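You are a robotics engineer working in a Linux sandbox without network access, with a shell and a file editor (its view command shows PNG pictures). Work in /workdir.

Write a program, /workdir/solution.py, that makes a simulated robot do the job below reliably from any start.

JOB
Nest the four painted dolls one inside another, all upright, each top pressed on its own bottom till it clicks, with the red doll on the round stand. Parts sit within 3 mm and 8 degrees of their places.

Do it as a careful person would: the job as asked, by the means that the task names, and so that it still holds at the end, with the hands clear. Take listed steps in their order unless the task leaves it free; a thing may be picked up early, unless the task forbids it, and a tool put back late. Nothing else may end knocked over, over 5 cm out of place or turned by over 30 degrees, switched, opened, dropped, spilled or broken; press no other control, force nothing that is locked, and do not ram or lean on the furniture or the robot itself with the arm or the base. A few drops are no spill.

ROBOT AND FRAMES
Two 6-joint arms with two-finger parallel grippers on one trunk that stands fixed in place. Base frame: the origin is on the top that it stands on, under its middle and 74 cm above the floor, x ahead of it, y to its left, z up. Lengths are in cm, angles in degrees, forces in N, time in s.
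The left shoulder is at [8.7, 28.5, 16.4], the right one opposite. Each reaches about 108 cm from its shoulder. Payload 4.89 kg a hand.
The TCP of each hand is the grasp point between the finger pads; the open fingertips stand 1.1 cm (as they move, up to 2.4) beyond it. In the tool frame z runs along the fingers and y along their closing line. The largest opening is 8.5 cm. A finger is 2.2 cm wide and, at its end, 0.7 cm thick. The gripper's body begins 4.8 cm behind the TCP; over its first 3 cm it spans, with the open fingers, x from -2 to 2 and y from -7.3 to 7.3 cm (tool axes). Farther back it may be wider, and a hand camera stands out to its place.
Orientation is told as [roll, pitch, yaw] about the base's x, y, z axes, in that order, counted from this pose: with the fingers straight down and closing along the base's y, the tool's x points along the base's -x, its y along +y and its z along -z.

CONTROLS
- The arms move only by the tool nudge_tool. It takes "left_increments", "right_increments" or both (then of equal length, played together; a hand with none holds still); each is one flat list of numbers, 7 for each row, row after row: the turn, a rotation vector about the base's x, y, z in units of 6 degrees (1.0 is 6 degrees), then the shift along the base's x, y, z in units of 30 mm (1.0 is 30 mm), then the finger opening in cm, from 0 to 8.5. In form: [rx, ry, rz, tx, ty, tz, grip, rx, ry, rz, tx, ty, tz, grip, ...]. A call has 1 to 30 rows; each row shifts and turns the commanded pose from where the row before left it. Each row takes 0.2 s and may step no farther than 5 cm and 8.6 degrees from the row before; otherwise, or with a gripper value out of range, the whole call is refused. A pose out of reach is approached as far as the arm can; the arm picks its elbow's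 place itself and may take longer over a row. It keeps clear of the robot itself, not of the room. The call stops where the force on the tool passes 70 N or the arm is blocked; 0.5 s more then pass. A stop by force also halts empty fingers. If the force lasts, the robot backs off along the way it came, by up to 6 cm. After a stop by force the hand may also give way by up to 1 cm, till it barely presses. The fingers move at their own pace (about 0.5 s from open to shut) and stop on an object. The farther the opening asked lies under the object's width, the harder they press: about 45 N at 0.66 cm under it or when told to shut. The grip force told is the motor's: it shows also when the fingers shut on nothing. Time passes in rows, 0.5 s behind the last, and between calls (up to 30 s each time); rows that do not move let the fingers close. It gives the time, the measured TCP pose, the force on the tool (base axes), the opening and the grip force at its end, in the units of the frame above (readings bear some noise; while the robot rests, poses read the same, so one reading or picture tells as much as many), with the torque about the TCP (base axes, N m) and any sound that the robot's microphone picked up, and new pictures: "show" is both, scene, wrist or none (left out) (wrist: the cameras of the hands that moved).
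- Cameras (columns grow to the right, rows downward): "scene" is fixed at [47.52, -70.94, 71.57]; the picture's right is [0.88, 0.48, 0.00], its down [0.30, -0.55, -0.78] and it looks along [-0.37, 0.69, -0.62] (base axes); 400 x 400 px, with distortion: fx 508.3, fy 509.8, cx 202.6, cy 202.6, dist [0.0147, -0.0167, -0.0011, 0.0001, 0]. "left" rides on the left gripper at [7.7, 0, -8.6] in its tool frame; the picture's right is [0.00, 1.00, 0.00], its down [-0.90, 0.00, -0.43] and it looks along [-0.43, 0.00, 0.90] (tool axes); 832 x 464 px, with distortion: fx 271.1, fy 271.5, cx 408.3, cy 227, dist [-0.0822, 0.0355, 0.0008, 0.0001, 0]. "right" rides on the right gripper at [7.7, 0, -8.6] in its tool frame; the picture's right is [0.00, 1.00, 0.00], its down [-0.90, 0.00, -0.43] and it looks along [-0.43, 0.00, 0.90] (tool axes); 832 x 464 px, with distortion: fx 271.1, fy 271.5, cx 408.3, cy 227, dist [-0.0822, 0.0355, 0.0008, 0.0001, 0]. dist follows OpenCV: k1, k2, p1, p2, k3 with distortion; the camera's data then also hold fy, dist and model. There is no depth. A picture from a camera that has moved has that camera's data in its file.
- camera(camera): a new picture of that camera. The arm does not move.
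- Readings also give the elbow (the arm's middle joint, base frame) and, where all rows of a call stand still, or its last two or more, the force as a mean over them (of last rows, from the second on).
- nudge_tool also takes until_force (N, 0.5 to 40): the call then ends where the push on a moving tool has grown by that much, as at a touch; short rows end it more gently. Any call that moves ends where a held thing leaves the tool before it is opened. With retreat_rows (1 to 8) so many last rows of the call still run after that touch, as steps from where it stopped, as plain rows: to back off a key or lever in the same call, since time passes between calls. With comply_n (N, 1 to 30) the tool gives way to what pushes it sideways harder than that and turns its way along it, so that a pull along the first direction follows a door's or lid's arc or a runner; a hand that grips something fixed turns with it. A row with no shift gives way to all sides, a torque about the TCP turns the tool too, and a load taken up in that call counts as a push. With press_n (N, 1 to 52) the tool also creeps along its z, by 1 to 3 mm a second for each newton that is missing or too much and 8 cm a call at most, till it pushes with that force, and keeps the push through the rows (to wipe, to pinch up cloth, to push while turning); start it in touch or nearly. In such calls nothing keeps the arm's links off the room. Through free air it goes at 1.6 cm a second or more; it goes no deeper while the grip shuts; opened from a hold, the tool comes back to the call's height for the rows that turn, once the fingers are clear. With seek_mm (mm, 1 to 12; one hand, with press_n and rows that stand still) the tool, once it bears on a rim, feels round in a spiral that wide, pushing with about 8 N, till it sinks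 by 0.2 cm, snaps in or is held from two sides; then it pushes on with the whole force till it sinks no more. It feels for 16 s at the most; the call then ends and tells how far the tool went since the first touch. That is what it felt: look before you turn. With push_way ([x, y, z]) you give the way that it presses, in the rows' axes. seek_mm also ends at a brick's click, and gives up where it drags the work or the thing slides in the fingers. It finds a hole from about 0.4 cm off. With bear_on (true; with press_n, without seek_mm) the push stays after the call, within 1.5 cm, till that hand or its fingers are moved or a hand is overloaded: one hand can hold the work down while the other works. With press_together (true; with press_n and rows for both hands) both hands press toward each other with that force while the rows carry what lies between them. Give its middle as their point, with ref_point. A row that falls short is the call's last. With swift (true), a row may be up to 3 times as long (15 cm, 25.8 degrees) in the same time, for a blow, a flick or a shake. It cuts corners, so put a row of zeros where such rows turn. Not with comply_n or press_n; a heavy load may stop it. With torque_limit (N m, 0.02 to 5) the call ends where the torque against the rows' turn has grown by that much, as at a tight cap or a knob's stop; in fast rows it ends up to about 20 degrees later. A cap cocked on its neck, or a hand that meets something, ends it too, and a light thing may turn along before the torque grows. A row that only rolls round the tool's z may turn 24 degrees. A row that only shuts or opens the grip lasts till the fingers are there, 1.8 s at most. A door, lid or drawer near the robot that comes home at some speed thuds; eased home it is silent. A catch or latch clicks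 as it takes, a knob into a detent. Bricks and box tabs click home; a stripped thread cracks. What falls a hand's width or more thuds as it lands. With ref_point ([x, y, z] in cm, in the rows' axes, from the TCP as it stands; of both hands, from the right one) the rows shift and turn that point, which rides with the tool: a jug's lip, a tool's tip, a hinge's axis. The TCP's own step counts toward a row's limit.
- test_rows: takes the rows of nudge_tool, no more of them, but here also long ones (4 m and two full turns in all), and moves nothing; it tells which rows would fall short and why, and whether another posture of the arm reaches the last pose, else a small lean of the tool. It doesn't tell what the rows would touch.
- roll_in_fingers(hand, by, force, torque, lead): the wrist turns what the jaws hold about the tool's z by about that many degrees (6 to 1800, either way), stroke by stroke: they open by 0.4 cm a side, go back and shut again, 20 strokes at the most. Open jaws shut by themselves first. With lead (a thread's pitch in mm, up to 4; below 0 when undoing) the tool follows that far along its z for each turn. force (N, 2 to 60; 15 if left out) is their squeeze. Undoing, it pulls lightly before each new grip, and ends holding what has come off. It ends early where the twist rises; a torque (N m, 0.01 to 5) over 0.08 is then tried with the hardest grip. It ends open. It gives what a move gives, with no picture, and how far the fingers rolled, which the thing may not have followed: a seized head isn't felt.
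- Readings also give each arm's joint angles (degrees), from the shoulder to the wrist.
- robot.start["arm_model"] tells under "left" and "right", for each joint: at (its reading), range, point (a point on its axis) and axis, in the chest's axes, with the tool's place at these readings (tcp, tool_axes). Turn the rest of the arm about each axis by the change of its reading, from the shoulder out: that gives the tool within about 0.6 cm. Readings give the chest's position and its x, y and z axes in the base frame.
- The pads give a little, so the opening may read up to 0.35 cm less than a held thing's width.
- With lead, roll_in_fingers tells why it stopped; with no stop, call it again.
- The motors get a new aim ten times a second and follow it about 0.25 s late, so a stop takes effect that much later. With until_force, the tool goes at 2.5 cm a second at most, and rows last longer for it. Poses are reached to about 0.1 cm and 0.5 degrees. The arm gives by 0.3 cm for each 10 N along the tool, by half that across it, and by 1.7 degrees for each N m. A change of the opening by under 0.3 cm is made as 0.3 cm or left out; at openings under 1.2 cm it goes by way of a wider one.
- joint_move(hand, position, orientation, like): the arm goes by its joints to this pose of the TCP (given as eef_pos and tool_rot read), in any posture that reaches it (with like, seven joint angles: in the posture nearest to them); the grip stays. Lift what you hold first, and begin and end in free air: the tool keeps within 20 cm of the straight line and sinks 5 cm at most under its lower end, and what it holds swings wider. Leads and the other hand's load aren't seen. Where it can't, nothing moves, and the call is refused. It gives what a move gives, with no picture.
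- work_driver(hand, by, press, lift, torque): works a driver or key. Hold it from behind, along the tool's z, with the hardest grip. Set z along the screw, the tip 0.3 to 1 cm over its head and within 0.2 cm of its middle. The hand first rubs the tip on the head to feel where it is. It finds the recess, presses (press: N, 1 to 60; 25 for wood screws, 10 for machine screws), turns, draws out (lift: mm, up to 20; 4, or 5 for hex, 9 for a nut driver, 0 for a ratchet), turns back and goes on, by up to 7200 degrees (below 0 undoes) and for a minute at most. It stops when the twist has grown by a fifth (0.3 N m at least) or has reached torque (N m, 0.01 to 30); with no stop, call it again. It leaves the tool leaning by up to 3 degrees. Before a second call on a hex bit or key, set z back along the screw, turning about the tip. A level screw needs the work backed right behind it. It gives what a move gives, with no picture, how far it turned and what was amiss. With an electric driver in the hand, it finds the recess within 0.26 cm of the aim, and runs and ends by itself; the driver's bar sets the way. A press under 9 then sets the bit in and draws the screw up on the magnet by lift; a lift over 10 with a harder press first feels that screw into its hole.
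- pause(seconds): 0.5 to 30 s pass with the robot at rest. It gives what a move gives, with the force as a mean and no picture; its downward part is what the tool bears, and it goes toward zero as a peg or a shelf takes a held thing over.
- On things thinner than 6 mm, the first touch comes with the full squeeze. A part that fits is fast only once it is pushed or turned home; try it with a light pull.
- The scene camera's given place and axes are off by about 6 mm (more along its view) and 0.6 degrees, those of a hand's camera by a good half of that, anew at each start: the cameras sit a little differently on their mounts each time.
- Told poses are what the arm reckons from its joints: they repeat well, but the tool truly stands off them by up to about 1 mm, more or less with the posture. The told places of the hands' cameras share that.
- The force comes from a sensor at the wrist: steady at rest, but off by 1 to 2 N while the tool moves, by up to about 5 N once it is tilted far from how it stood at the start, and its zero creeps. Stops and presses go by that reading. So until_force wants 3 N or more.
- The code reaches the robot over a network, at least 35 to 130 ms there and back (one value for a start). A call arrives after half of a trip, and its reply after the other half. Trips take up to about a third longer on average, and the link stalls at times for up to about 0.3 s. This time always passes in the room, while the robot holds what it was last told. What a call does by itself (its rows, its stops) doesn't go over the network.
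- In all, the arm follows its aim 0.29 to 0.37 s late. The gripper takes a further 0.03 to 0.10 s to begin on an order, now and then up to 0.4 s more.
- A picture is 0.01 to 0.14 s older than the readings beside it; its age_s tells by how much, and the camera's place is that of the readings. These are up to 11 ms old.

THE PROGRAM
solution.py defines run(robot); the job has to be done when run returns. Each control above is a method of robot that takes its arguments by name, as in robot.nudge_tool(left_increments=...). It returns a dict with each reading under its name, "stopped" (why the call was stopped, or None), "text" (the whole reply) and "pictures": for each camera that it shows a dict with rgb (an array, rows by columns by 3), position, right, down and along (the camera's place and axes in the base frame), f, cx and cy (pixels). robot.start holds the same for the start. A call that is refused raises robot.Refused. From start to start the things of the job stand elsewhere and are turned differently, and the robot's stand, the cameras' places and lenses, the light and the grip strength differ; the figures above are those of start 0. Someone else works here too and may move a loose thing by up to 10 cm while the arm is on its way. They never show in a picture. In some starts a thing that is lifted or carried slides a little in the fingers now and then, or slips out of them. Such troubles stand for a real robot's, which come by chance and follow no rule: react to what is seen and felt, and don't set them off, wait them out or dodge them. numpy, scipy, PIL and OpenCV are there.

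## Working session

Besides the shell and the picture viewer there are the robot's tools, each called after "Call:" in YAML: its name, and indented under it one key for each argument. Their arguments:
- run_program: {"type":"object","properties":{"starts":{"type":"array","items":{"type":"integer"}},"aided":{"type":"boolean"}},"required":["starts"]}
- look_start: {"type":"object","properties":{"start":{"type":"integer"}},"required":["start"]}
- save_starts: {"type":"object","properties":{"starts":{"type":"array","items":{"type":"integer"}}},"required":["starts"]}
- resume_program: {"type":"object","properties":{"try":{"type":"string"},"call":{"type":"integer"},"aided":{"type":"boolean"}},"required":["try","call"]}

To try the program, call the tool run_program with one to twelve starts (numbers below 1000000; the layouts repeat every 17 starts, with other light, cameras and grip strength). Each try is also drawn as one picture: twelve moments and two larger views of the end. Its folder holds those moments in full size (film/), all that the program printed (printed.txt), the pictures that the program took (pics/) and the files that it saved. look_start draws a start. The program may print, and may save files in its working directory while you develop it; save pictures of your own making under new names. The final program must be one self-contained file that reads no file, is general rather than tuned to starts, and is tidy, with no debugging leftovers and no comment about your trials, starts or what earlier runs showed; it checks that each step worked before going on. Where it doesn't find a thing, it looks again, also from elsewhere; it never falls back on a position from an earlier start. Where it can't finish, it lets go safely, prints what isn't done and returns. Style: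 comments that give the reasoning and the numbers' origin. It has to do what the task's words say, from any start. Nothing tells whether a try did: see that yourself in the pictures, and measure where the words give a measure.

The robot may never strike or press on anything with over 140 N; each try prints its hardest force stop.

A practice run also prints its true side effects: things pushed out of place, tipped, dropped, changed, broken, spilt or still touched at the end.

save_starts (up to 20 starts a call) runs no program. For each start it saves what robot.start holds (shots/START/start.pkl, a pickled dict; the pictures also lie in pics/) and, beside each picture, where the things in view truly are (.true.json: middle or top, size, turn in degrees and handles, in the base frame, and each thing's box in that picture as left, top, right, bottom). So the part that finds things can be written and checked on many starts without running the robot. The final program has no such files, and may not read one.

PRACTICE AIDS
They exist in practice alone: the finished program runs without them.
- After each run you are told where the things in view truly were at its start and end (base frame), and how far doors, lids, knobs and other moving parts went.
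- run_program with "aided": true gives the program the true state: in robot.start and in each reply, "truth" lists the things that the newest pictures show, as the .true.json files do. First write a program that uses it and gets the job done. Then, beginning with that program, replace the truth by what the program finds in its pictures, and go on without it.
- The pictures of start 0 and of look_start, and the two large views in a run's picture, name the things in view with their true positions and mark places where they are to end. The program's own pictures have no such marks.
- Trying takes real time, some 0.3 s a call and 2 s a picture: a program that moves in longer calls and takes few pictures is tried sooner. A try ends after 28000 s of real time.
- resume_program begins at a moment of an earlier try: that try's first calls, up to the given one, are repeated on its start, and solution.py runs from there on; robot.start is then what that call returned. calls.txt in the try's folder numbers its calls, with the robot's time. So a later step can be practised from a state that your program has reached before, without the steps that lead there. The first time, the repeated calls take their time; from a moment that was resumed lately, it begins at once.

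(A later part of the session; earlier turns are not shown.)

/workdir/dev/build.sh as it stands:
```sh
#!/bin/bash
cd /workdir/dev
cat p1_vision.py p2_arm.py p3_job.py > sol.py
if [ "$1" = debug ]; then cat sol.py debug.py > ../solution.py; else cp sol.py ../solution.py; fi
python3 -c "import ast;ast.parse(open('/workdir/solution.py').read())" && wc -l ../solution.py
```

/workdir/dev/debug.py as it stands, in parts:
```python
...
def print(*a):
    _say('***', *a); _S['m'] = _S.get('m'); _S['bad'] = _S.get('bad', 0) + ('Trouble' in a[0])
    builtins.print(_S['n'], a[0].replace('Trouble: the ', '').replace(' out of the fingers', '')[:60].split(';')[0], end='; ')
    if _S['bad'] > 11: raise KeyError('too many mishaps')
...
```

```bash
cd /workdir && python3 - <<'E'
from PIL import Image, ImageDraw
im=Image.open('runs/029_start1026/film.png'); print(im.size)
E
for s in $(seq 1015 1026); do cmp -s solution.py runs/029_start$s/solution.py && echo -n "same " ; done; echo; grep -h Trouble runs/028_*/printed.txt runs/029_*/printed.txt | sort | uniq -c; grep -l "slipped out" runs/028_*/printed.txt runs/029_*/printed.txt | wc -l; grep -l "shifted" runs/028_*/printed.txt runs/029_*/printed.txt | wc -l;  grep -h "moved" runs/028_*/printed.txt runs/029_*/printed.txt | sort | uniq -c
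```

```text
(1280, 1000)
same same same same same same same same same same same same 
      1 Trouble: the blue doll slipped out of the fingers; looking the table over.
      2 Trouble: the blue top slipped out of the fingers; looking the table over.
      2 Trouble: the green doll slipped out of the fingers; looking the table over.
      2 Trouble: the green top slipped out of the fingers; looking the table over.
      1 Trouble: the red doll has shifted in the fingers; looking the table over.
      3 Trouble: the red doll slipped out of the fingers; looking the table over.
      2 Trouble: the red top has shifted in the fingers; looking the table over.
      1 Trouble: the red top is not where it was; looking the table over.
      1 Trouble: the red top slipped out of the fingers; looking the table over.
      2 Trouble: the yellow doll slipped out of the fingers; looking the table over.
7
3
      2 A part has moved; planning anew.
```

View /workdir/runs/029_start1026/film.png

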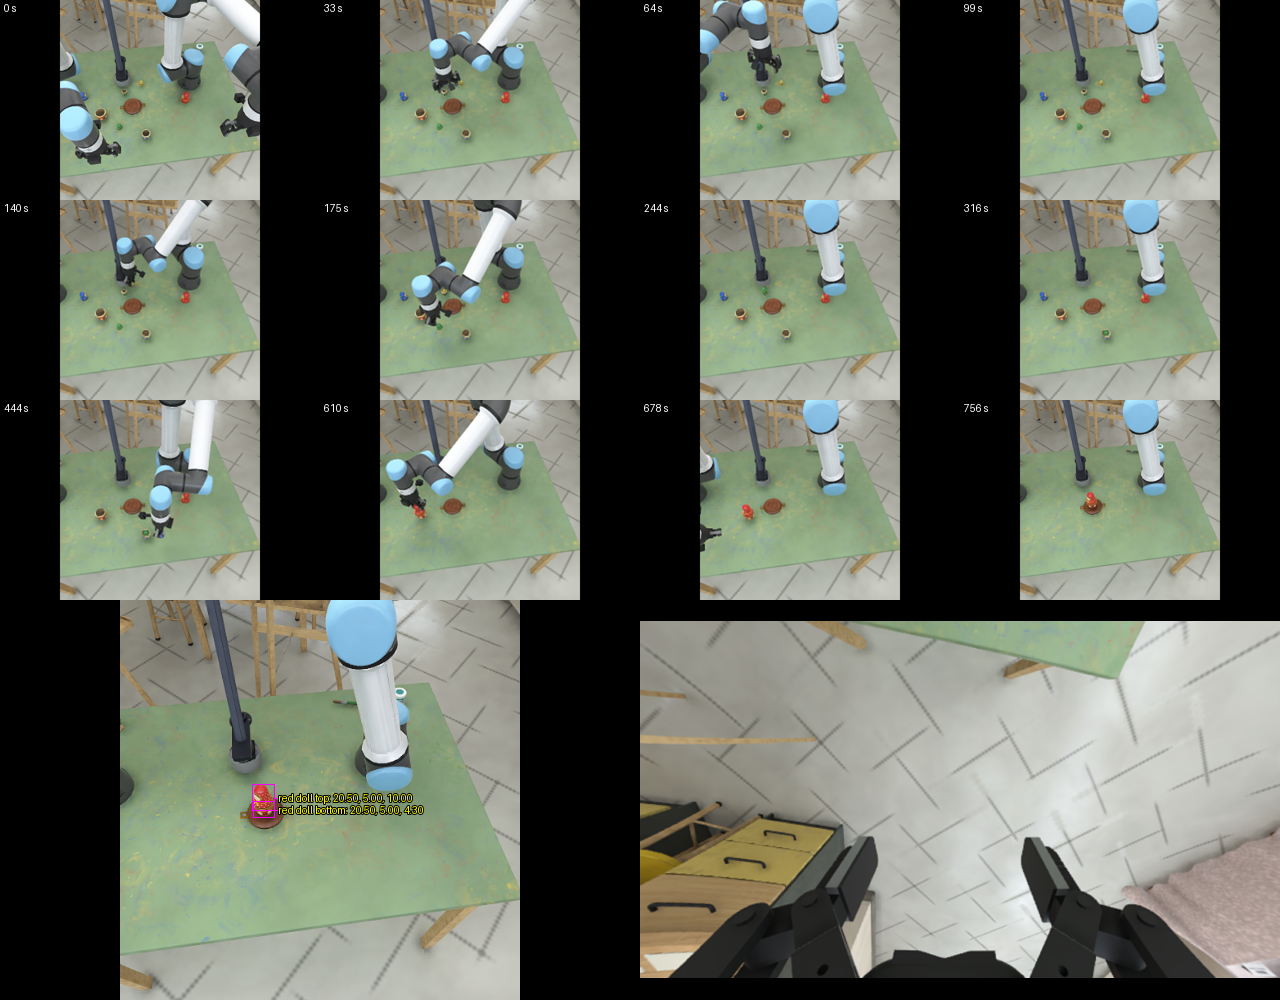

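```bash
cd /workdir && python3 - <<'E'
from PIL import Image, ImageDraw
names=[f'029_start{s}' for s in range(1015,1026)]+['028_start1007']
M=Image.new('RGB',(1600,1200))
for i,n in enumerate(names):
    im=Image.open(f'runs/{n}/film.png').convert('RGB').crop((120,600,520,1000))
    ImageDraw.Draw(im).text((4,4),n,fill=(255,0,255))
    M.paste(im,((i%4)*400,(i//4)*400))
M.save('dev/ends29.png')
E
```

```text
(no output)
```

View /workdir/dev/ends29.png

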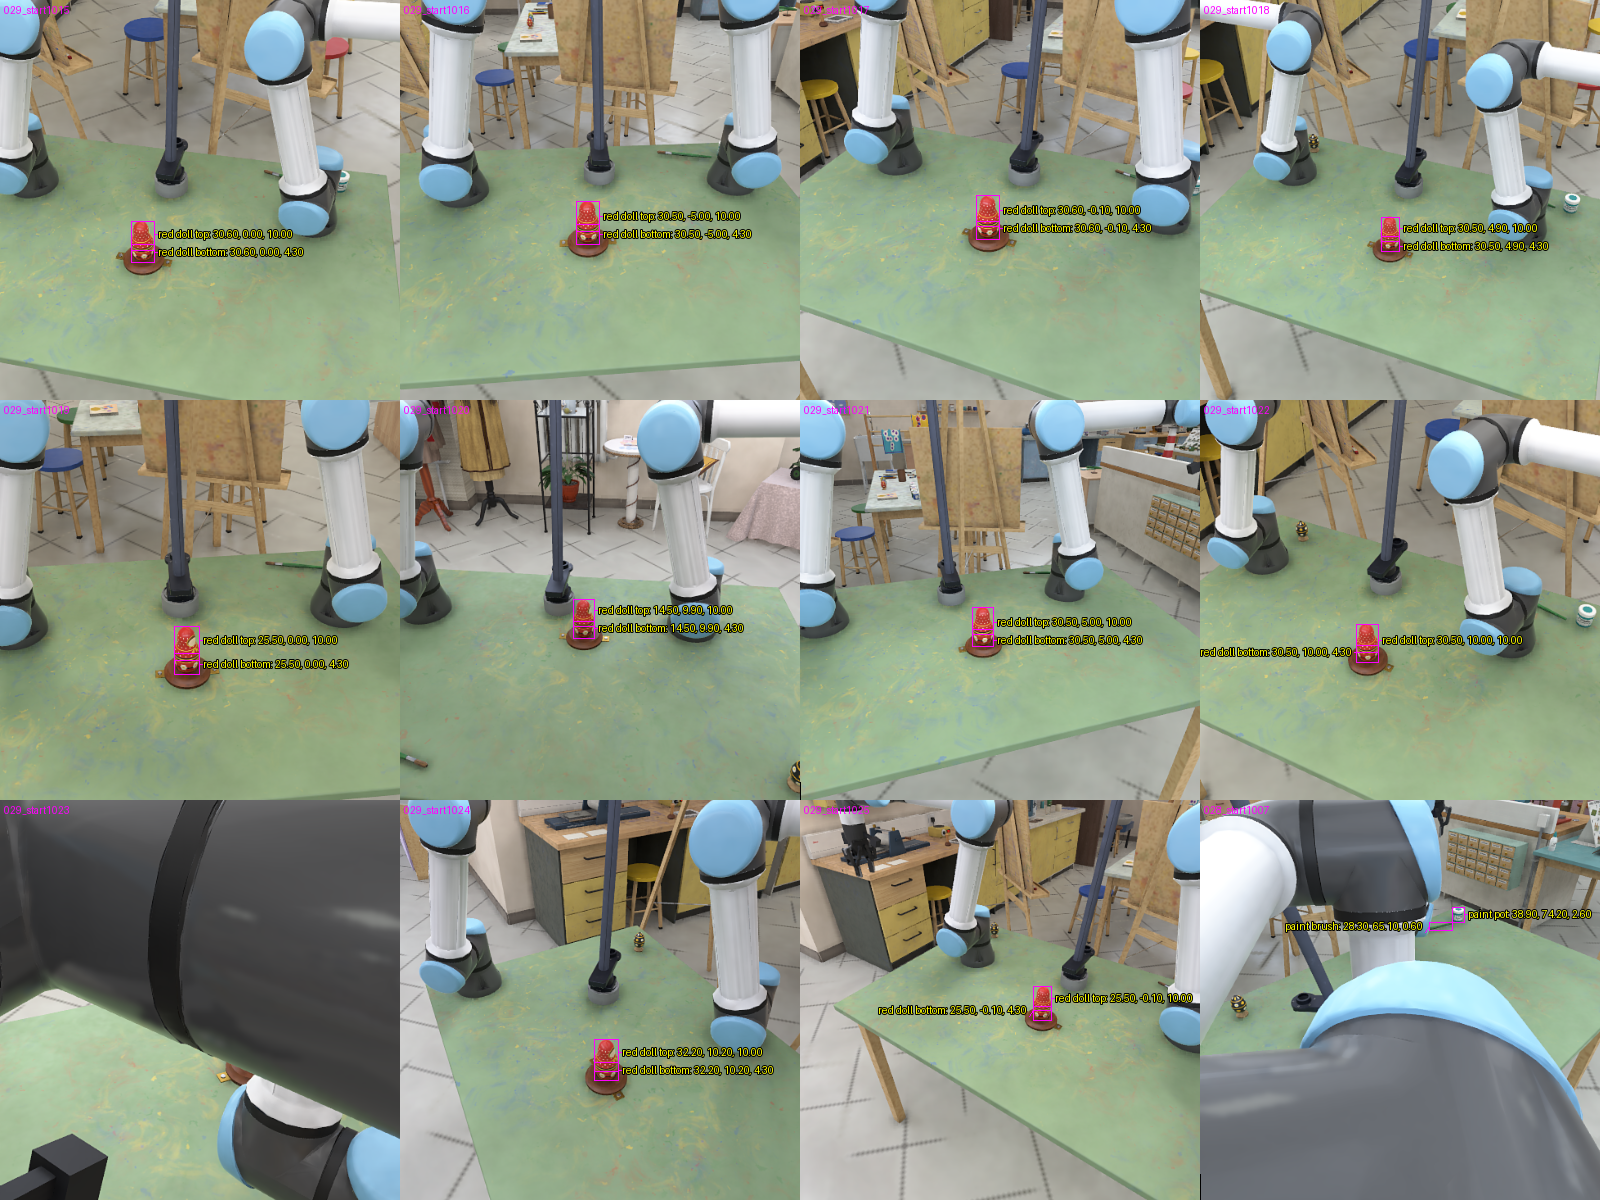

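```bash
cd /workdir && cat build.sh && ls dev | head -80 && sed -n 1,110p solution.py
```

```text
cat: build.sh: No such file or directory
```

```bash
cd /workdir && grep -n "^def \|^class \|^    def " solution.py | sed -n 1,200p | cut -c1-110; echo; head -60 runs/027_start155/printed.txt | cut -c1-200
```

```text
24:def unit(vectors):
28:def level_distance(a, b):
32:def heading(vector):
36:def direction(tilt, headings):
43:def angle_between(a, b):
47:def frames_about(axes):
80:class Grip:
84:    def __init__(self, height, width, depth):
88:class Shape:
98:    def __init__(self, name, paint, outline, coats, grips=(), lying=90, mouth=None, seat=0.0):
113:    def scatter(self, count):
127:    def _swing(flat, turn):
131:    def points(self, along, turn):
137:    def depth_below_origin(self, axes):
144:    def encloses(self, points, margin=0.0):
150:    def distance(self, points):
158:    def hides(self, eye, points):
166:    def contour(self, eye, spacing=0.12):
202:def doll_outline(paint):
206:def head_grip(paint, cut=0.0):
213:def belly_grip(paint, level):
219:def whole_doll(paint):
226:def doll_top(paint):
235:def doll_bottom(paint, inner=None):
263:class Body:
266:    def __init__(self, shape, origin, axis=UP):
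271:    def middle(self):
275:    def tilt(self):
279:    def lies(self):
283:    def grip(self):
287:    def lowest(self):
291:    def highest(self):
294:    def to_own(self, points):
297:    def from_own(self, points):
300:    def moved(self, turn, shift):
303:    def shifted(self, shift):
306:    def distance(self, points):
314:def _evidence_table():
330:class View:
334:    def __init__(self, picture, mount=np.zeros(6)):
342:    def remount(self, mount):
347:    def project(self, points):
360:    def on_level(self, pixels, height):
371:    def shows(self, pixels, border=0):
375:    def colours_at(self, pixels):
380:    def _table_colour(self, smooth):
395:    def _classify(ratio):
419:    def blobs(self, colours, height, least_area):
433:    def cover(self, bodies, border):
445:    def without(self, body):
451:    def pattern(self, pixels):
459:    def edges(self, body, reach, others=()):
506:def match(shape, origins, axes, views):
531:def halo(shape, origins, axes, eye, gap=0.3):
552:def agreement(body, views):
556:def settle(body, views, shift):
573:def misfit(view, body, own, edges, across):
577:def measure(body, view, others=(), spread=(0.5, 0.5, 0, 10)):
580:    def posed(values):
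598:def ground(place, stand):
605:def candidates(shape, views, stand=None, fallen=False):
635:def overlap(a, b):
641:def assign(entries, taken=()):
648:    def chosen(first):
660:def calibrate(views, stand):
666:    def solution(values):
672:    def misfits(values):
705:class Mishap(Exception):
709:def unwrap(angle, near):
713:def fingertip(opening):
719:def hand_spheres(opening):
735:class Pose:
739:    def __init__(self, position, angles):
745:    def shifted(self, shift):
748:    def at_height(self, height):
751:    def toward(self, goal, share):
755:    def steps_to(self, goal, step, turn):
760:    def to_tool(self, body):
763:    def to_base(self, body):
767:def sample_path(path, step, turn):
771:def gripping(body, pitch, yaw):
787:def placing(load, goal, pitch, yaw):
796:class Hold:
802:    def __init__(self, body, pose, view):
812:    def load_in(self, view):
821:class Arm:
825:    def __init__(self, robot, name):
834:    def _read(self, reply):
846:    def held(self):
849:    def check_load(self, view):
858:    def bearing(self, place):
865:    def parking(self):
872:    def clearances(self, poses, obstacles, opening, load):
898:    def _rows(self, poses):
905:    def _play(self, rows, **options):
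918:    def reaches(self, path):
931:    def move(self, goal, step=None):
944:    def trim(self, goal):
950:    def feel(self, goal, step=LADEN):
955:    def nudge(self, shift):
959:    def rise(self, height):
962:    def set_fingers(self, opening):
966:    def wait(self, seconds):
969:    def look(self):
975:    def within_turn(self, place, angles):
980:    def lowest_path(self, corners, floor, obstacles, opening, load):
993:    def way_from_hub(self, goal, obstacles, opening, load):
998:    def way_to_hub(self, obstacles):
1001:    def can_work(self, path, obstacles, opening, load=None):
1011:    def follow(self, path):
1016:    def travel(self, goal, obstacles):
1061:class Moved(Exception):
1065:def shapes_after(steps):
1073:def seated(shape, target, axis=UP):
1079:def swivelled(body, yaw):
1085:def has_moved(before, after, allowed):
1090:def way_to_grip(body, pitch, yaw):
1097:def way_to_place(load, target, axis, pitch, yaw):
1106:def way_to_push(body, way, yaw):
1113:def turning_pitches(tilt_before, tilt_after):
1119:class Job:
1120:    def __init__(self, robot):
1133:    def bodies(self, *but):
1138:    def each_arm(self):
1144:    def use(self, arm):
1150:    def park(self, arm):
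1156:    def views_from(self, stations):
1166:    def calibrate(self, arm):
1195:    def survey(self):
1208:    def take_stock(self, views):
1230:    def seek(self, hints):
1246:    def look_at(self, body):
1260:    def look(self):
1272:    def search_near(self, body, view, least=0.5):
1296:    def locate(self, body, view):
1305:    def confirm(self, body, view):
1317:    def best_yaw(self, way, yaws, near, obstacles, opening, load=None):
1336:    def yaws_at(self, place, headings=None):
1343:    def plan_grip(self, body, pitch):
1352:    def plan_place(self, load, width, target, axis, pitch, near):
1361:    def plan(self, body, target, pitches, axis=UP):
1374:    def free_spot(self, near, *but):
1389:    def grasp(self, shape, pitch, yaw):
1425:    def place(self, target, pitch, axis=UP):
1454:    def lower(self, target, final):
1479:    def press(self, final, weight):
1488:    def ease_off(self, final, weight):
1497:    def release(self):
1503:    def carry(self, shape, target, pitches=((0, 0),), axis=UP):
1513:    def free_hand(self):
1539:    def bring_forward(self, shape, pitches=None, axis=UP):
1548:    def stand_up(self, body):
1563:    def fetch(self, body):
1593:    def push_clear(self, body):
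1615:    def join(self, part, target, result):
1626:    def stage(self, shape):
1630:    def press_home(self, top, filled, doll):
1650:    def put_on_stand(self, doll):
1661:    def next_step(self):
1676:    def work(self):
1701:    def left_to_do(self):
1707:def run(robot):

229 blue top slipped; 278 blue top slipped; 327 blue top slipped; 381 blue top slipped; 719 The dolls are nested and on the stand.; 
```

```bash
cd /workdir && ls; ls dev | tr '\n' ' '; echo; cat dev/build.sh 2>/dev/null; sed -n 1,22p solution.py; sed -n 52,78p solution.py; sed -n 185,262p solution.py
```

```text
dev
pics
runs
shots
solution.py
start0
NOTES.md a.txt b.txt base.py build.sh chroma.py debug.py ends.png ends29.png exp_slide.py final_v1.py fit.pkl fitprof.py geo.py logs.py mont.py p1_old.py p1_vision.py p2_arm.py p2_old.py p3_job.py p3_old.py scen_a.py scen_b.py scen_c.py sol.py sol_old.py t_alt.py t_bias.py t_cal.py t_cal2.py t_col.py t_crops.py t_detect.py t_false.py t_fit.py t_hand.py t_hand2.py t_inner.py t_load.py t_log.py t_mov.py t_reg.py t_score.py t_sets.py t_slide.py t_slides.py t_stock.py t_top.py t_track.py t_v2.py t_v3.py t_view.py v.png 
#!/bin/bash
cd /workdir/dev
cat p1_vision.py p2_arm.py p3_job.py > sol.py
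if [ "$1" = debug ]; then cat sol.py debug.py > ../solution.py; else cp sol.py ../solution.py; fi
python3 -c "import ast;ast.parse(open('/workdir/solution.py').read())" && wc -l ../solution.py
"""Nest four painted dolls and leave them on the round stand.

The dolls are closed from the inside out: a doll sticks out of the next
bottom and can be held by its head, while fingers would not fit between two
bottoms. Every part is a turned shape of known outline. It is found by its
colours and then measured by fitting that outline to the edges in a hand
camera's picture. A loop picks the next step from what was last seen, so a
part that was moved or dropped is simply looked for and handled again.

Lengths are in cm, angles in degrees, forces in N, all in the base frame.
"""
import copy
import itertools
from contextlib import suppress

import cv2
import numpy as np
from scipy.optimize import least_squares
from scipy.spatial.transform import Rotation

UP = np.array([0.0, 0.0, 1.0])



# --------------------------------------------------------------------------
# The parts
# --------------------------------------------------------------------------

# What a pixel can show. Grey stands for shadows, the floor and the like,
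# black for the robot's fingers.
GREY, TABLE, YELLOW, GREEN, BLUE, RED, WOOD, HOLLOW, BROWN, BLACK = range(10)

# Measures of the parts, taken from side views of them. All four dolls share
# one outline, given as (radius / greatest radius, height / full height).
DOLL_SIZES = {YELLOW: ("yellow", 1.03, 4.0), GREEN: ("green", 1.64, 6.6),
              BLUE: ("blue", 2.27, 9.2), RED: ("red", 2.90, 11.8)}
INNER = {GREEN: YELLOW, BLUE: GREEN, RED: BLUE}
DOLL_OUTLINE = np.array([
    (0.66, 0.00), (0.80, 0.06), (0.91, 0.14), (0.97, 0.23), (0.99, 0.32),
    (0.99, 0.42), (0.97, 0.49), (0.90, 0.56), (0.77, 0.63), (0.70, 0.69),
    (0.70, 0.77), (0.66, 0.84), (0.555, 0.90), (0.40, 0.95), (0.20, 0.985)])
SEAM = 0.42          # top meets bottom at this share of the height
LIP_HEIGHT = 0.5     # the bare cone above the seam, on which the top sits
LIP_TAPER = 0.28     # it narrows by this much, which guides the top home
WALL = 0.44          # greatest radius less the radius of the mouth
FLOOR = 0.4          # thickness of a bottom's floor, found by touch
STAND_OUTLINE = [(5.36, 0.0), (5.36, 0.73), (4.38, 1.92)]
STAND_SEAT = 1.6     # height of the recess's floor, found by touch

        along, turn = np.tile(along, 2), bearing + np.concatenate([turn, -turn])
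        points = self.points(along, turn)
        top = self.mouth[1] if self.mouth else self.height
        outward = points - UP * top / 2
        skin = len(points)
        if self.mouth and eye[2] > top + 1:
            ring = np.arange(0, 2 * np.pi, spacing / self.mouth[0])
            rim = self._swing(np.tile(self.mouth, (len(ring), 1)), ring)
            points, turn = np.vstack([points, rim]), np.concatenate([turn, ring])
            outward = np.vstack([outward, rim * (1, 1, 0)])
        tangent = np.column_stack([-np.sin(turn), np.cos(turn), 0 * turn])
        normals = unit(np.cross(tangent, points - eye))
        normals *= np.sign((normals * outward).sum(axis=1))[:, None]
        keep = (points[:, 2] < top + 1e-6) & ~self.hides(eye, points)
        return points[keep], normals[keep], (np.arange(len(points)) >= skin)[keep]


def doll_outline(paint):
    return np.vstack([DOLL_OUTLINE, (0.04, 1.0)]) * DOLL_SIZES[paint][1:]


def head_grip(paint, cut=0.0):
    """The head is widest at 0.76 of the height. The fingertips end in the
    neck, where the shoulders back them up under a push."""
    _, radius, height = DOLL_SIZES[paint]
    return Grip(0.76 * height - cut, 1.43 * radius, 0.105 * height)


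def belly_grip(paint, level):
    """The belly is all but a cylinder from 0.3 to 0.45 of the height."""
    _, radius, height = DOLL_SIZES[paint]
    return Grip(level * height, 2 * radius, max(0.08 * height, 0.5))


def whole_doll(paint):
    outline = doll_outline(paint)
    coats = [WOOD if paint in INNER else paint] + [paint] * len(outline)
    return Shape(f"{DOLL_SIZES[paint][0]} doll", paint, outline, coats,
                 (head_grip(paint), belly_grip(paint, 0.44)), lying=93)


def doll_top(paint):
    """On its side a top rests on its shoulder and its head."""
    name, _, height = DOLL_SIZES[paint]
    outline = doll_outline(paint) - (0, SEAM * height)
    outline = outline[outline[:, 1] > -0.01]
    return Shape(f"{name} top", paint, outline, [HOLLOW] + [paint] * len(outline),
                 [head_grip(paint, SEAM * height)] * 2, lying=103)


def doll_bottom(paint, inner=None):
    """A bottom, empty or with the inner doll standing in it."""
    name, radius, height = DOLL_SIZES[paint]
    outline = doll_outline(paint)
    outline = outline[outline[:, 1] < SEAM * height + 0.01]
    rim = SEAM * height + LIP_HEIGHT
    mouth = (radius - WALL, rim)
    coats = [WOOD] + [paint] * (len(outline) - 1) + [WOOD, WOOD, HOLLOW]
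    outline = np.vstack([outline, (radius - LIP_TAPER, rim), mouth])
    if inner:
        doll = doll_outline(inner) + (0, FLOOR)
        upper = doll[doll[:, 1] > rim + 0.05]
        waist = np.interp(rim, doll[:, 1], doll[:, 0])
        outline = np.vstack([outline, (waist, rim + 0.01), upper])
        coats[-1:] = [inner] * (len(upper) + 2)
    return Shape(f"{name} bottom" + (" with a doll in it" if inner else ""),
                 paint, outline, coats, [belly_grip(paint, 0.37)] * 2,
                 90 if inner else 85, mouth, SEAM * height if inner else FLOOR)


DOLL = {paint: whole_doll(paint) for paint in DOLL_SIZES}
TOP = {paint: doll_top(paint) for paint in INNER}
BOTTOM = {paint: doll_bottom(paint) for paint in INNER}
FILLED = {paint: doll_bottom(paint, inner) for paint, inner in INNER.items()}
STAND = Shape("stand", BROWN, STAND_OUTLINE, [BROWN] * 4, seat=STAND_SEAT)
BARE = Shape("bare table", TABLE, [(4.0, 0.0), (4.0, 0.01)], [TABLE] * 3)
```

```bash
cd /workdir && sed -n 1040,1135p solution.py; sed -n 1385,1515p solution.py; sed -n 1612,1714p solution.py
```

```text
# --------------------------------------------------------------------------
# The job
# --------------------------------------------------------------------------

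# Each step joins a part to a target and so makes a new shape.
STEPS = [step for paint, inner in INNER.items() for step in (
    (DOLL[inner], BOTTOM[paint], FILLED[paint]), (TOP[paint], FILLED[paint], DOLL[paint]))]

# Places from which the cameras look straight down (at a pitch of 25 degrees)
# from about 41 cm: (x, y toward the arm's own side, yaw toward that side).
STATIONS = [(48, 16, 0), (24, 10, 0)]
MORE_STATIONS = [(66, 14, 0), (50, 44, 0), (18, -4, -60), (34, 22, -100)]
LEANS = (0, 25, 45, -25, 60)    # pitches; only a leaning hand gets near its own foot
MAST = (3, 0)           # its bracket hides the table from a camera above it
HARDEST_PUSH = 50.0     # push fits take up to 45 N
OFF_CENTRE = 0.17       # of the 0.3 cm allowed; the rest is left for measuring
PATIENCE = 14           # rounds without headway before the job is given up


class Moved(Exception):
    """A part is known to be somewhere else now, so the plan is void."""


def shapes_after(steps):
    """The loose things on the table once so many steps are done."""
    shapes = [DOLL[YELLOW], *TOP.values(), *BOTTOM.values()]
    for part, target, result in STEPS[:steps]:
        shapes = [s for s in shapes if s not in (part, target)] + [result]
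    return shapes


def seated(shape, target, axis=UP):
    """The shape as it will rest on the target."""
    body = Body(shape, target.origin - axis * (1, 1, 0) * shape.height / 2, axis)
    return body.shifted(UP * (target.shape.seat + shape.depth_below_origin(axis)))


def swivelled(body, yaw):
    """A lying body as fingers at this yaw will turn it when they close."""
    axis = direction(body.tilt, yaw + 180 * (abs(unwrap(yaw - heading(body.axis), 0)) > 90))
    return Body(body.shape, body.middle - axis * body.shape.height / 2, axis)


def has_moved(before, after, allowed):
    return (level_distance(before.middle, after.middle) > allowed
            or angle_between(before.axis, after.axis) > 20)


def way_to_grip(body, pitch, yaw):
    """A pose to look from, with the fingertips well above the body, and the
    grip below it."""
    grip = gripping(body, pitch, yaw)
    return [grip.at_height(body.highest + 6.0), grip]


def way_to_place(load, target, axis, pitch, yaw):
    """A pose with the camera over the target, one with the load over it,
    and the load's final pose."""
    final = placing(load, seated(load.shape, target, axis), pitch, yaw)
    hover = final.shifted(UP * (target.shape.height - target.shape.seat + 1.5))
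    back = 0 if target.shape is BARE else CAMERA_REACH
    return [hover.shifted(-back * final.axes[:, 0] * (1, 1, 0)), hover, final]


def way_to_push(body, way, yaw):
    """Shut fingers come down 1 cm behind a lying body and shove it 4 cm."""
    behind = body.middle - way * (body.shape.height / 2 + 0.3 * body.shape.radius + PAD + 1)
    start = Pose(behind, (0, 0, yaw)).at_height(body.lowest + 0.5 + fingertip(0))
    return [start.at_height(body.highest + 6.0), start, start.shifted(5 * way)]


def turning_pitches(tilt_before, tilt_after):
    """Pitches for taking and giving that tip a part so. They share the turn,
    since a level hand could not get down to the table."""
    return [(give + tilt_before - tilt_after, give) for give in (-40, -32, -48)]


class Job:
    def __init__(self, robot):
        self.arms = [Arm(robot, name) for name in SIDES]
        self.steps_done = 0
        self.tops_home = 0      # how many tops have been pressed home
        self.centred = False    # whether the red doll was seen on its place
        self.parts = {}         # shape -> body, for all that is not in a hand
        self.stand = None
        self.overview = []      # the views of the last survey
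        self.staged = set()     # shapes brought to a bare spot since then
        self.setbacks = 0       # mishaps since the last headway
        self.blocked = None     # the shape on the way to which the hand met something

    def bodies(self, *but):
        """All that is known to stand about, but for these shapes."""
        known = [*self.parts.values(), self.stand]
        raise Mishap("no bare spot on the table")

    # Handling

    def grasp(self, shape, pitch, yaw):
        """Closes the fingers on a part, looking at it on the way down, and
        measures how it sits in them."""
        arm, body = self.arm, self.parts[shape]
        width = body.grip.width

        def way_as_seen(allowed):
            nonlocal body, yaw
            view = self.look()
            before, body = body, self.locate(self.parts[shape], view)
            if has_moved(before, body, allowed):
                raise Moved
            if body.lies:
                yaw += unwrap(heading(body.axis) - heading(before.axis), 0)
            return way_to_grip(body, pitch, yaw)

        arm.travel(way_to_grip(body, pitch, yaw)[0], self.bodies())
        arm.set_fingers(width + PLAY)
        above, grip = way_as_seen(1.5)
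        arm.move(above)
        if arm.feel(grip):
            self.blocked = shape
            raise Mishap(f"the hand met something beside the {shape.name}")
        arm.trim(way_as_seen(0.6)[1])
        arm.set_fingers(width + 0.3)    # so that the pads arrive gently
        arm.set_fingers(width - SQUEEZE)
        if abs(arm.gap - width) > 0.45:
            raise Mishap(f"the fingers did not close on the {shape.name} as they should")
        view = arm.look()
        seen = self.locate(body, view)
        if has_moved(body, seen, 0.8):
            raise Mishap(f"the {shape.name} sits badly in the fingers")
        arm.hold = Hold(seen, arm.pose, view)
        arm.load, arm.width = arm.hold.load, width
        del self.parts[shape]

    def place(self, target, pitch, axis=UP):
        """Brings the load to rest on the target and lets go. Gives the
        target as last measured."""
        arm = self.arm
        for _ in range(4):
            yaw = self.plan_place(arm.load, arm.width, target, axis, pitch, arm.pose.angles[2])
            if yaw is None or target.tilt > 45:
                raise Mishap(f"cannot get at the {target.shape.name}")
            arm.travel(way_to_place(arm.load, target, axis, pitch, yaw)[0], self.bodies())
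            view = self.look()
            if target.shape is not BARE:
                before, target = target, self.locate(target, view)
                if level_distance(before.origin, target.origin) > 1.5 or target.tilt > 45:
                    continue
            arm.move(way_to_place(arm.load, target, axis, pitch, yaw)[1])
            view = self.look()
            if target.shape is not BARE:
                # From here the target shares the camera's errors with the load.
                seen = self.confirm(target, view)
                if not seen:
                    continue
                target = seen
            _, hover, final = way_to_place(arm.load, target, axis, pitch, yaw)
            if self.lower(target, final):
                self.release()
                return target
            arm.move(hover)
        raise Mishap(f"the {arm.load.shape.name} does not go home")

    def lower(self, target, final):
        """Lowers the load to its final pose, and presses a top home. Tells
        whether it got there."""
        arm = self.arm
        is_top = target.shape in FILLED.values()
        arm.wait(0.5)
        weight = arm.lift
        # Stop for a last correction just before the load meets the lip.
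        last = final.shifted(UP * 0.5 + UP * (
            LIP_HEIGHT if is_top else target.shape.height - target.shape.seat))
        arm.trim(final.at_height(arm.pose.position[2]))
        touched = arm.feel(last)
        if not touched:
            arm.trim(last)
            touched = arm.feel(final.shifted(-UP * 1.2), SLOW)
        # A top that stays 0.5 cm high is on the lip's edge, not round it; a
        # doll on that edge stays nearly 3 cm high.
        if not arm.clicked and (not touched or arm.pose.position[2] - final.position[2]
                                > (0.45 if is_top else 1.2)):
            return False
        if is_top:
            self.press(final, weight)
        self.ease_off(final, weight)
        return arm.clicked or not is_top

    def press(self, final, weight):
        """Pushes down until the top clicks. Each 0.2 cm add 4 to 7 N, and the
        arm also gives sideways under them."""
        arm = self.arm
        while (not arm.clicked and arm.lift - weight < HARDEST_PUSH
               and arm.pose.position[2] > final.position[2] - 1.5):
            arm.opening = 0.0   # keeps the squeeze if the head gives way
            arm.nudge((*np.clip(final.position - arm.pose.position, -0.1, 0.1)[:2], -0.2))

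    def ease_off(self, final, weight):
        """Takes the push away, so that nothing springs when the fingers open."""
        arm = self.arm
        for _ in range(12):
            if arm.lift - weight < 2.5:
                break
            arm.nudge((*np.clip(final.position - arm.pose.position, -0.1, 0.1)[:2],
                       np.clip(0.025 * (arm.lift - weight), 0.1, 0.3)))

    def release(self):
        arm = self.arm
        body, arm.load = arm.held, None
        arm.set_fingers(arm.width + PLAY)
        arm.move(arm.pose.at_height(body.highest + 6.0))

    def carry(self, shape, target, pitches=((0, 0),), axis=UP):
        """Takes a part to the target, if an arm can; gives the target then."""
        plan = self.plan(self.parts[shape], target, pitches, axis)
        if plan is None:
            return None
        take, yaw, give = plan
        self.grasp(shape, take, yaw)
        self.arm.rise(2.0)
        return self.place(target, give, axis)

    def free_hand(self):
        """Sets down by touch what is still held, and lifts the hand clear."""
        arm = self.arm
                return
        raise Mishap(f"no arm reaches the {body.shape.name}")

    def join(self, part, target, result):
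        reached = self.carry(part, self.parts[target])
        if reached:
            del self.parts[target]
            self.steps_done += 1
            self.locate(Body(result, reached.origin), self.look())
            return
        # Whichever lies farther from the open middle is brought there.
        self.stage(max((part, target), key=lambda shape: (
            shape not in self.staged, level_distance(self.parts[shape].origin, HUB))))

    def stage(self, shape):
        if not self.bring_forward(shape):
            raise Mishap(f"no arm reaches the {shape.name}")

    def press_home(self, top, filled, doll):
        """A top that has slipped onto its bottom has yet to be pressed. If it
        stays silent it is either fast already or askew; setting it down
        elsewhere by its head shows which."""
        yaw = next((yaw for _ in self.each_arm()
                    if (yaw := self.plan_grip(self.parts[doll], 0)) is not None), None)
        if yaw is None:
            raise Mishap(f"no arm reaches the {top.name}")
        arm = self.arm
        self.grasp(doll, 0, yaw)
        body, final, weight = arm.held, arm.pose, arm.lift
        self.press(final, weight)
        self.ease_off(final, weight)
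        self.tops_home = self.steps_done // 2
        if not arm.clicked:
            self.parts[filled] = Body(filled, body.origin)
            raise Mishap(f"the {top.name} does not click")
        self.release()
        self.locate(body, self.look())

    def put_on_stand(self, doll):
        """Lifting the doll by its head also shows that its top is fast."""
        stand = self.carry(doll, self.stand)
        if not stand:
            return self.stage(doll)
        view = self.look()
        body = self.locate(seated(doll, stand), view)
        # Both are measured in one picture, so the camera's errors cancel.
        stand, _ = measure(stand, view, [body])
        self.centred = body.tilt < 45 and level_distance(body.origin, stand.origin) < OFF_CENTRE

    def next_step(self):
        tops_on = self.steps_done // 2
        for arm in self.arms:
            self.tops_home = tops_on if arm.clicked else min(self.tops_home, tops_on)
            arm.clicked = False
        fallen = [body for body in self.parts.values() if body.tilt > 45]
        if fallen:
            self.stand_up(fallen[0])
        elif self.tops_home < tops_on and self.steps_done % 2 == 0:
            self.press_home(*STEPS[self.steps_done - 1])
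        elif self.steps_done < len(STEPS):
            self.join(*STEPS[self.steps_done])
        else:
            self.put_on_stand(DOLL[RED])

    def work(self):
        """Works until the job is done or makes no more headway."""
        calibrated, surveyed, best, rounds = [], False, 0, 0
        while not self.centred and rounds < PATIENCE:
            rounds += 1
            try:
                for arm in self.arms:
                    if arm not in calibrated:
                        self.calibrate(arm)
                        calibrated.append(arm)
                if not surveyed:
                    self.survey()
                    surveyed = True
                self.next_step()
            except Moved:
                print("A part has moved; planning anew.")
            except Mishap as mishap:
                print(f"Trouble: {mishap}; looking the table over.")
                self.free_hand()
                self.arm.wait(3.0)      # a dropped part may still be rolling
                surveyed = False
                self.setbacks += 1
            if self.steps_done > best:
                best, rounds, self.setbacks = self.steps_done, 0, 0

    def left_to_do(self):
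        tasks = [f"put the {part.name} {'on' if part in TOP.values() else 'into'} "
                 f"the {BOTTOM[target.paint].name}" for part, target, _ in STEPS[self.steps_done:]]
        return tasks + ([] if self.centred else ["centre the red doll on the stand"])


def run(robot):
    job = Job(robot)
    job.work()
    for arm in job.arms:
        with suppress(Mishap):
            job.park(arm)
    tasks = job.left_to_do()
    print(f"Not done: {'; '.join(tasks)}." if tasks else "The dolls are nested and on the stand.")
```

```bash
cd /workdir; echo ------; cat dev/debug.py; echo ------; cat dev/t_inner.py | head -40
```

```text
------


# ======== debugging wrapper (not part of the final program) ========
import pickle, time, traceback
np.set_printoptions(precision=2, suppress=True, linewidth=200)
_LOG = []; _S = {'truth': {}, 'n': 0, 'clock': 0, 'pic': 0}
def _true_name(shape):
    n = DOLL_SIZES[shape.paint][0] if shape.paint in DOLL_SIZES else None
    if shape.paint == YELLOW: return 'little yellow doll'
    return n and n + (' doll top' if shape in TOP.values() else ' doll bottom')
def _err(body):
    t = _S['truth'].get(_true_name(body.shape))
    if not t: return ''
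    h = body.shape.height if (body.shape in TOP.values() or body.shape.paint == YELLOW) else BOTTOM[body.shape.paint].height
    return f"err {body.origin + body.axis * h / 2 - t['centre']} ttilt {t.get('tilt')}"
import builtins
def _say(*a):
    with open('debug.txt', 'a') as f: builtins.print(f"[{_S['n']} {_S['clock']:.0f}s]", *a, file=f)
def print(*a):
    _say('***', *a); _S['m'] = _S.get('m'); _S['bad'] = _S.get('bad', 0) + ('Trouble' in a[0])
    builtins.print(_S['n'], a[0].replace('Trouble: the ', '').replace(' out of the fingers', '')[:60].split(';')[0], end='; ')
    if _S['bad'] > 11: raise KeyError('too many mishaps')
class _Robot:
    def __init__(s, r): s.r = r; s.start = r.start; s.Refused = r.Refused; s.tests = 0
    def __getattr__(s, name):
        def call(**k):
            _S['n'] += 1
            o = getattr(s.r, name)(**k)
            _S['clock'] = o.get('clock', _S['clock'])
            if name == 'test_rows':
                s.tests += 1
                with open('tests.txt', 'a') as f: builtins.print(_S['n'], o['text'][:200].replace('\n', ' '), file=f)
            if name == 'camera':
                _S['truth'] = {t['name']: t for t in o.get('truth', [])}; _S['pic'] = _S['n']
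                j = _S['job']; a = [x for x in j.arms if x.name == k['camera']]
                _LOG.append(dict(n=_S['n'], cam=k['camera'], pic={x: y for x, y in o['pictures'][k['camera']].items() if x != 'rgb'}, truth=_S['truth'],
                                 mount=a[0].mount if a else None, pose=(a[0].pose.position, a[0].pose.angles) if a else None, gap=a[0].gap if a else None,
                                 load=(a[0].load.shape.name, a[0].load.origin, a[0].load.axis) if a and a[0].load else None, notes=[],
                                 parts=[(b.shape.name, b.origin, b.axis) for b in j.bodies()]))
            if o.get('heard') or (o.get('stopped') and 'as much as was asked' not in o['stopped']):
                h = _S['job'].arm.name
                _say('  heard', o.get('heard'), 'stopped', str(o.get('stopped'))[:110], o.get(h + '_eef_pos'), o.get(h + '_force'))
            return o
        return call
def _wrap(cls, name, before=None, after=None):
    if not hasattr(cls, name): return
    f = getattr(cls, name)
    def g(self, *a, **k):
        if before: before(self, *a, **k)
        r = f(self, *a, **k)
        if after: after(self, r, *a, **k)
        return r
    setattr(cls, name, g)
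_measure = measure
def measure(body, view, *a, **k):
    b, q = _measure(body, view, *a, **k); _S['m'] = (b, q); _S.setdefault('q', {})[id(b)] = q
    if _LOG: _LOG[-1]['notes'].append((b.shape.name, b.origin, b.axis, q))
    return b, q
_wrap(Job, 'calibrate', after=lambda s, r, arm: _say('calibrated', arm.name, arm.mount[:3], np.degrees(arm.mount[3:]), s.stand.origin))
_wrap(Job, 'take_stock', after=lambda s, r, views, *a: _say('stock', r[0], 'missing', [x.name for x in r[1]], [(b.shape.name, b.middle.round(1).tolist(), round(b.tilt), round(agreement(b, views), 2)) for b in s.parts.values()]))
_wrap(Job, 'locate', after=lambda s, r, body, view: _say('  locate', r.shape.name, r.origin, f'tilt {r.tilt:.0f} s {agreement(r, [view]):.2f} q {_S["q"].get(id(r), -1):.2f}', _err(r)))
_wrap(Job, 'seek', after=lambda s, r, h: _say('STEP seek', r))
_wrap(Job, 'confirm', after=lambda s, r, body, view: _say('  locate', r.shape.name, r.origin, f'confirm s {agreement(r, [view]):.2f} q {_S["q"].get(id(r), -1):.2f} d {(r.origin - body.origin)[:2]}', _err(r)) if r else _say('  NOT CONFIRMED', body.shape.name))
_wrap(Arm, 'check_load', before=lambda s, v: _S.update(lk=(v.pattern(s.hold.pixels) @ s.hold.pattern).max()), after=lambda s, r, *a: _say('  load', s.held.origin, f'slide {s.load.origin[2] - s.hold.load.origin[2]:.2f} like {_S["lk"]:.2f} tilt {s.held.tilt:.0f} gap {s.gap}', _err(s.held), ))
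_wrap(Job, 'plan', after=lambda s, r, body, target, *a: _say('PLAN', body.shape.name, '->', target.shape.name, target.origin, s.arm.name, r and np.round(r), 'tests', s.arm.robot.tests))
_wrap(Job, 'lower', after=lambda s, r, target, final: _say('  lower', r, 'off', s.arm.pose.position - final.position, 'clicked', s.arm.clicked, 'gap', s.arm.gap))
_wrap(Job, 'put_on_stand', after=lambda s, r, doll: _say('  centred', s.centred, 'seen off', s.parts[doll].origin - _S['m'][0].origin, 'stand', _S['m'][0].origin, s.stand.origin, 'true', _S['truth'].get('red doll bottom', {}).get('centre')))
for _n in ('look_at', 'fetch', 'stand_up', 'push_clear', 'press_home', 'free_hand', 'stage'):
    _wrap(Job, _n, before=lambda s, *a, _n=_n: _say('STEP', _n, [(x.shape.name, x.middle.round(1).tolist(), round(x.tilt), round(heading(x.axis))) if isinstance(x, Body) else x.name for x in a]))
_wrap(Job, 'ease_off', before=lambda s, final, weight: _say('  push', round(s.arm.lift - weight, 1)))
_wrap(Job, '__init__', after=lambda s, r, *a: _S.update(job=s))
_run = run
def run(robot):
    t = time.process_time(); t1 = time.time()
    try: _run(_Robot(robot))
    except Exception as x: _say(traceback.format_exc()); builtins.print('EXC', repr(x))
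    _say('wall', round(time.time() - t1)); _say('end; cpu', round(time.process_time() - t), 'pictures', len(_LOG))
    pickle.dump(_LOG, open('log.pkl', 'wb'))
------
from logs import *
import sys
P=[('little yellow doll','green doll bottom'),('green doll bottom','blue doll bottom'),('blue doll bottom','red doll bottom')]
for r in sys.argv[1:]:
    L=load(r); print(r)
    for a,b in P:
        s=[]
        for e in L:
            T=e['truth']; 
            A=T.get(a) or T.get(a.replace('bottom','top')); B=T.get(b) or T.get(b.replace('bottom','top'))
            if A and B:
                d=np.array(A['centre'])-B['centre']
                if np.hypot(*d[:2])<0.8 and not (e['load'] and tname(SH[e['load'][0]])==a): s.append(f"{e['n']}:({d[0]:.1f},{d[1]:.1f},t{A['tilt']})")
        print('  ',a,' '.join(s))
```

```bash
cd /workdir/dev && cat logs.py | head -30; ls ../runs/*/log.pkl 2>/dev/null | sed 's/.*runs\///; s/_.*//' | uniq -c; timeout 300 python3 t_inner.py $(ls -d ../runs/027_* | xargs -n1 basename | head -4) 2>&1 | cut -c1-330
```

```text
import pickle,glob,cv2,numpy as np,importlib,sol
from sol import *
np.set_printoptions(precision=2,suppress=True,linewidth=220)
SH={s.name:s for d in (DOLL,TOP,BOTTOM,FILLED) for s in d.values()}; SH['stand']=STAND
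PAL=np.array([(128,128,128),(0,0,0),(0,255,255),(0,255,0),(255,0,0),(0,0,255),(200,230,255),(120,0,120),(30,90,170),(60,60,60),(255,255,255)],np.uint8)
def load(run):
    d='/workdir/runs/'+run; L=pickle.load(open(d+'/log.pkl','rb'))
    last={}
    F=sorted((int(f.split('/')[-1].split('_')[0]),f) for f in glob.glob(d+'/pics/*.png')); F=[f for k,f in F if k]
    for e,f in zip(L,F): e['file']=f; last[e['cam']]=e['mount']; assert e['cam'] in f
    for e in L: e['final_mount']=last[e['cam']]
    return L
def view(e):
    im=cv2.imread(e['file'])
    return None if im is None else View(dict(e['pic'],rgb=im[...,::-1]),e['final_mount'])
def tname(s):
    if s.paint==YELLOW: return 'little yellow doll'
    return DOLL_SIZES[s.paint][0]+(' doll top' if s in TOP.values() else ' doll bottom')
def theight(s): return s.height if (s in TOP.values() or s.paint==YELLOW) else BOTTOM[s.paint].height
def draw(v,bodies,centre,size=100,S=3,labels=False):
    im=PAL[v.colours] if labels else v.rgb[...,::-1].astype(np.uint8).copy(); p=v.project(np.array(centre,float))
    p=np.clip(p,0,[831,463])
    im=cv2.resize(cv2.getRectSubPix(im,(size,size),tuple(map(float,p))),None,fx=S,fy=S,interpolation=0 if labels else cv2.INTER_CUBIC)
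    for b,col in zip(bodies,[(255,0,255),(255,255,0),(0,0,255)]*3):
        for q in v.project(b.from_own(b.shape.contour(b.to_own(v.eye))[0])):
            if np.abs(q).max()<2000: cv2.circle(im,tuple(((q-p+size/2)*S).astype(int)),0,col)
    return im
      1 002
     12 008
      2 009
     12 010
      4 013
      2 014
      6 015
     10 016
     12 017
     12 018
     12 021
      6 022
      6 023
      8 024
      8 026
     12 027
Traceback (most recent call last):
  File "/workdir/dev/t_inner.py", line 5, in <module>
    L=load(r); print(r)
  File "/workdir/dev/logs.py", line 11, in load
    for e in L: e['final_mount']=last[e['cam']]
                                 ~~~~^^^^^^^^^^
KeyError: 'left'xargs: basename: terminated by signal 13
```

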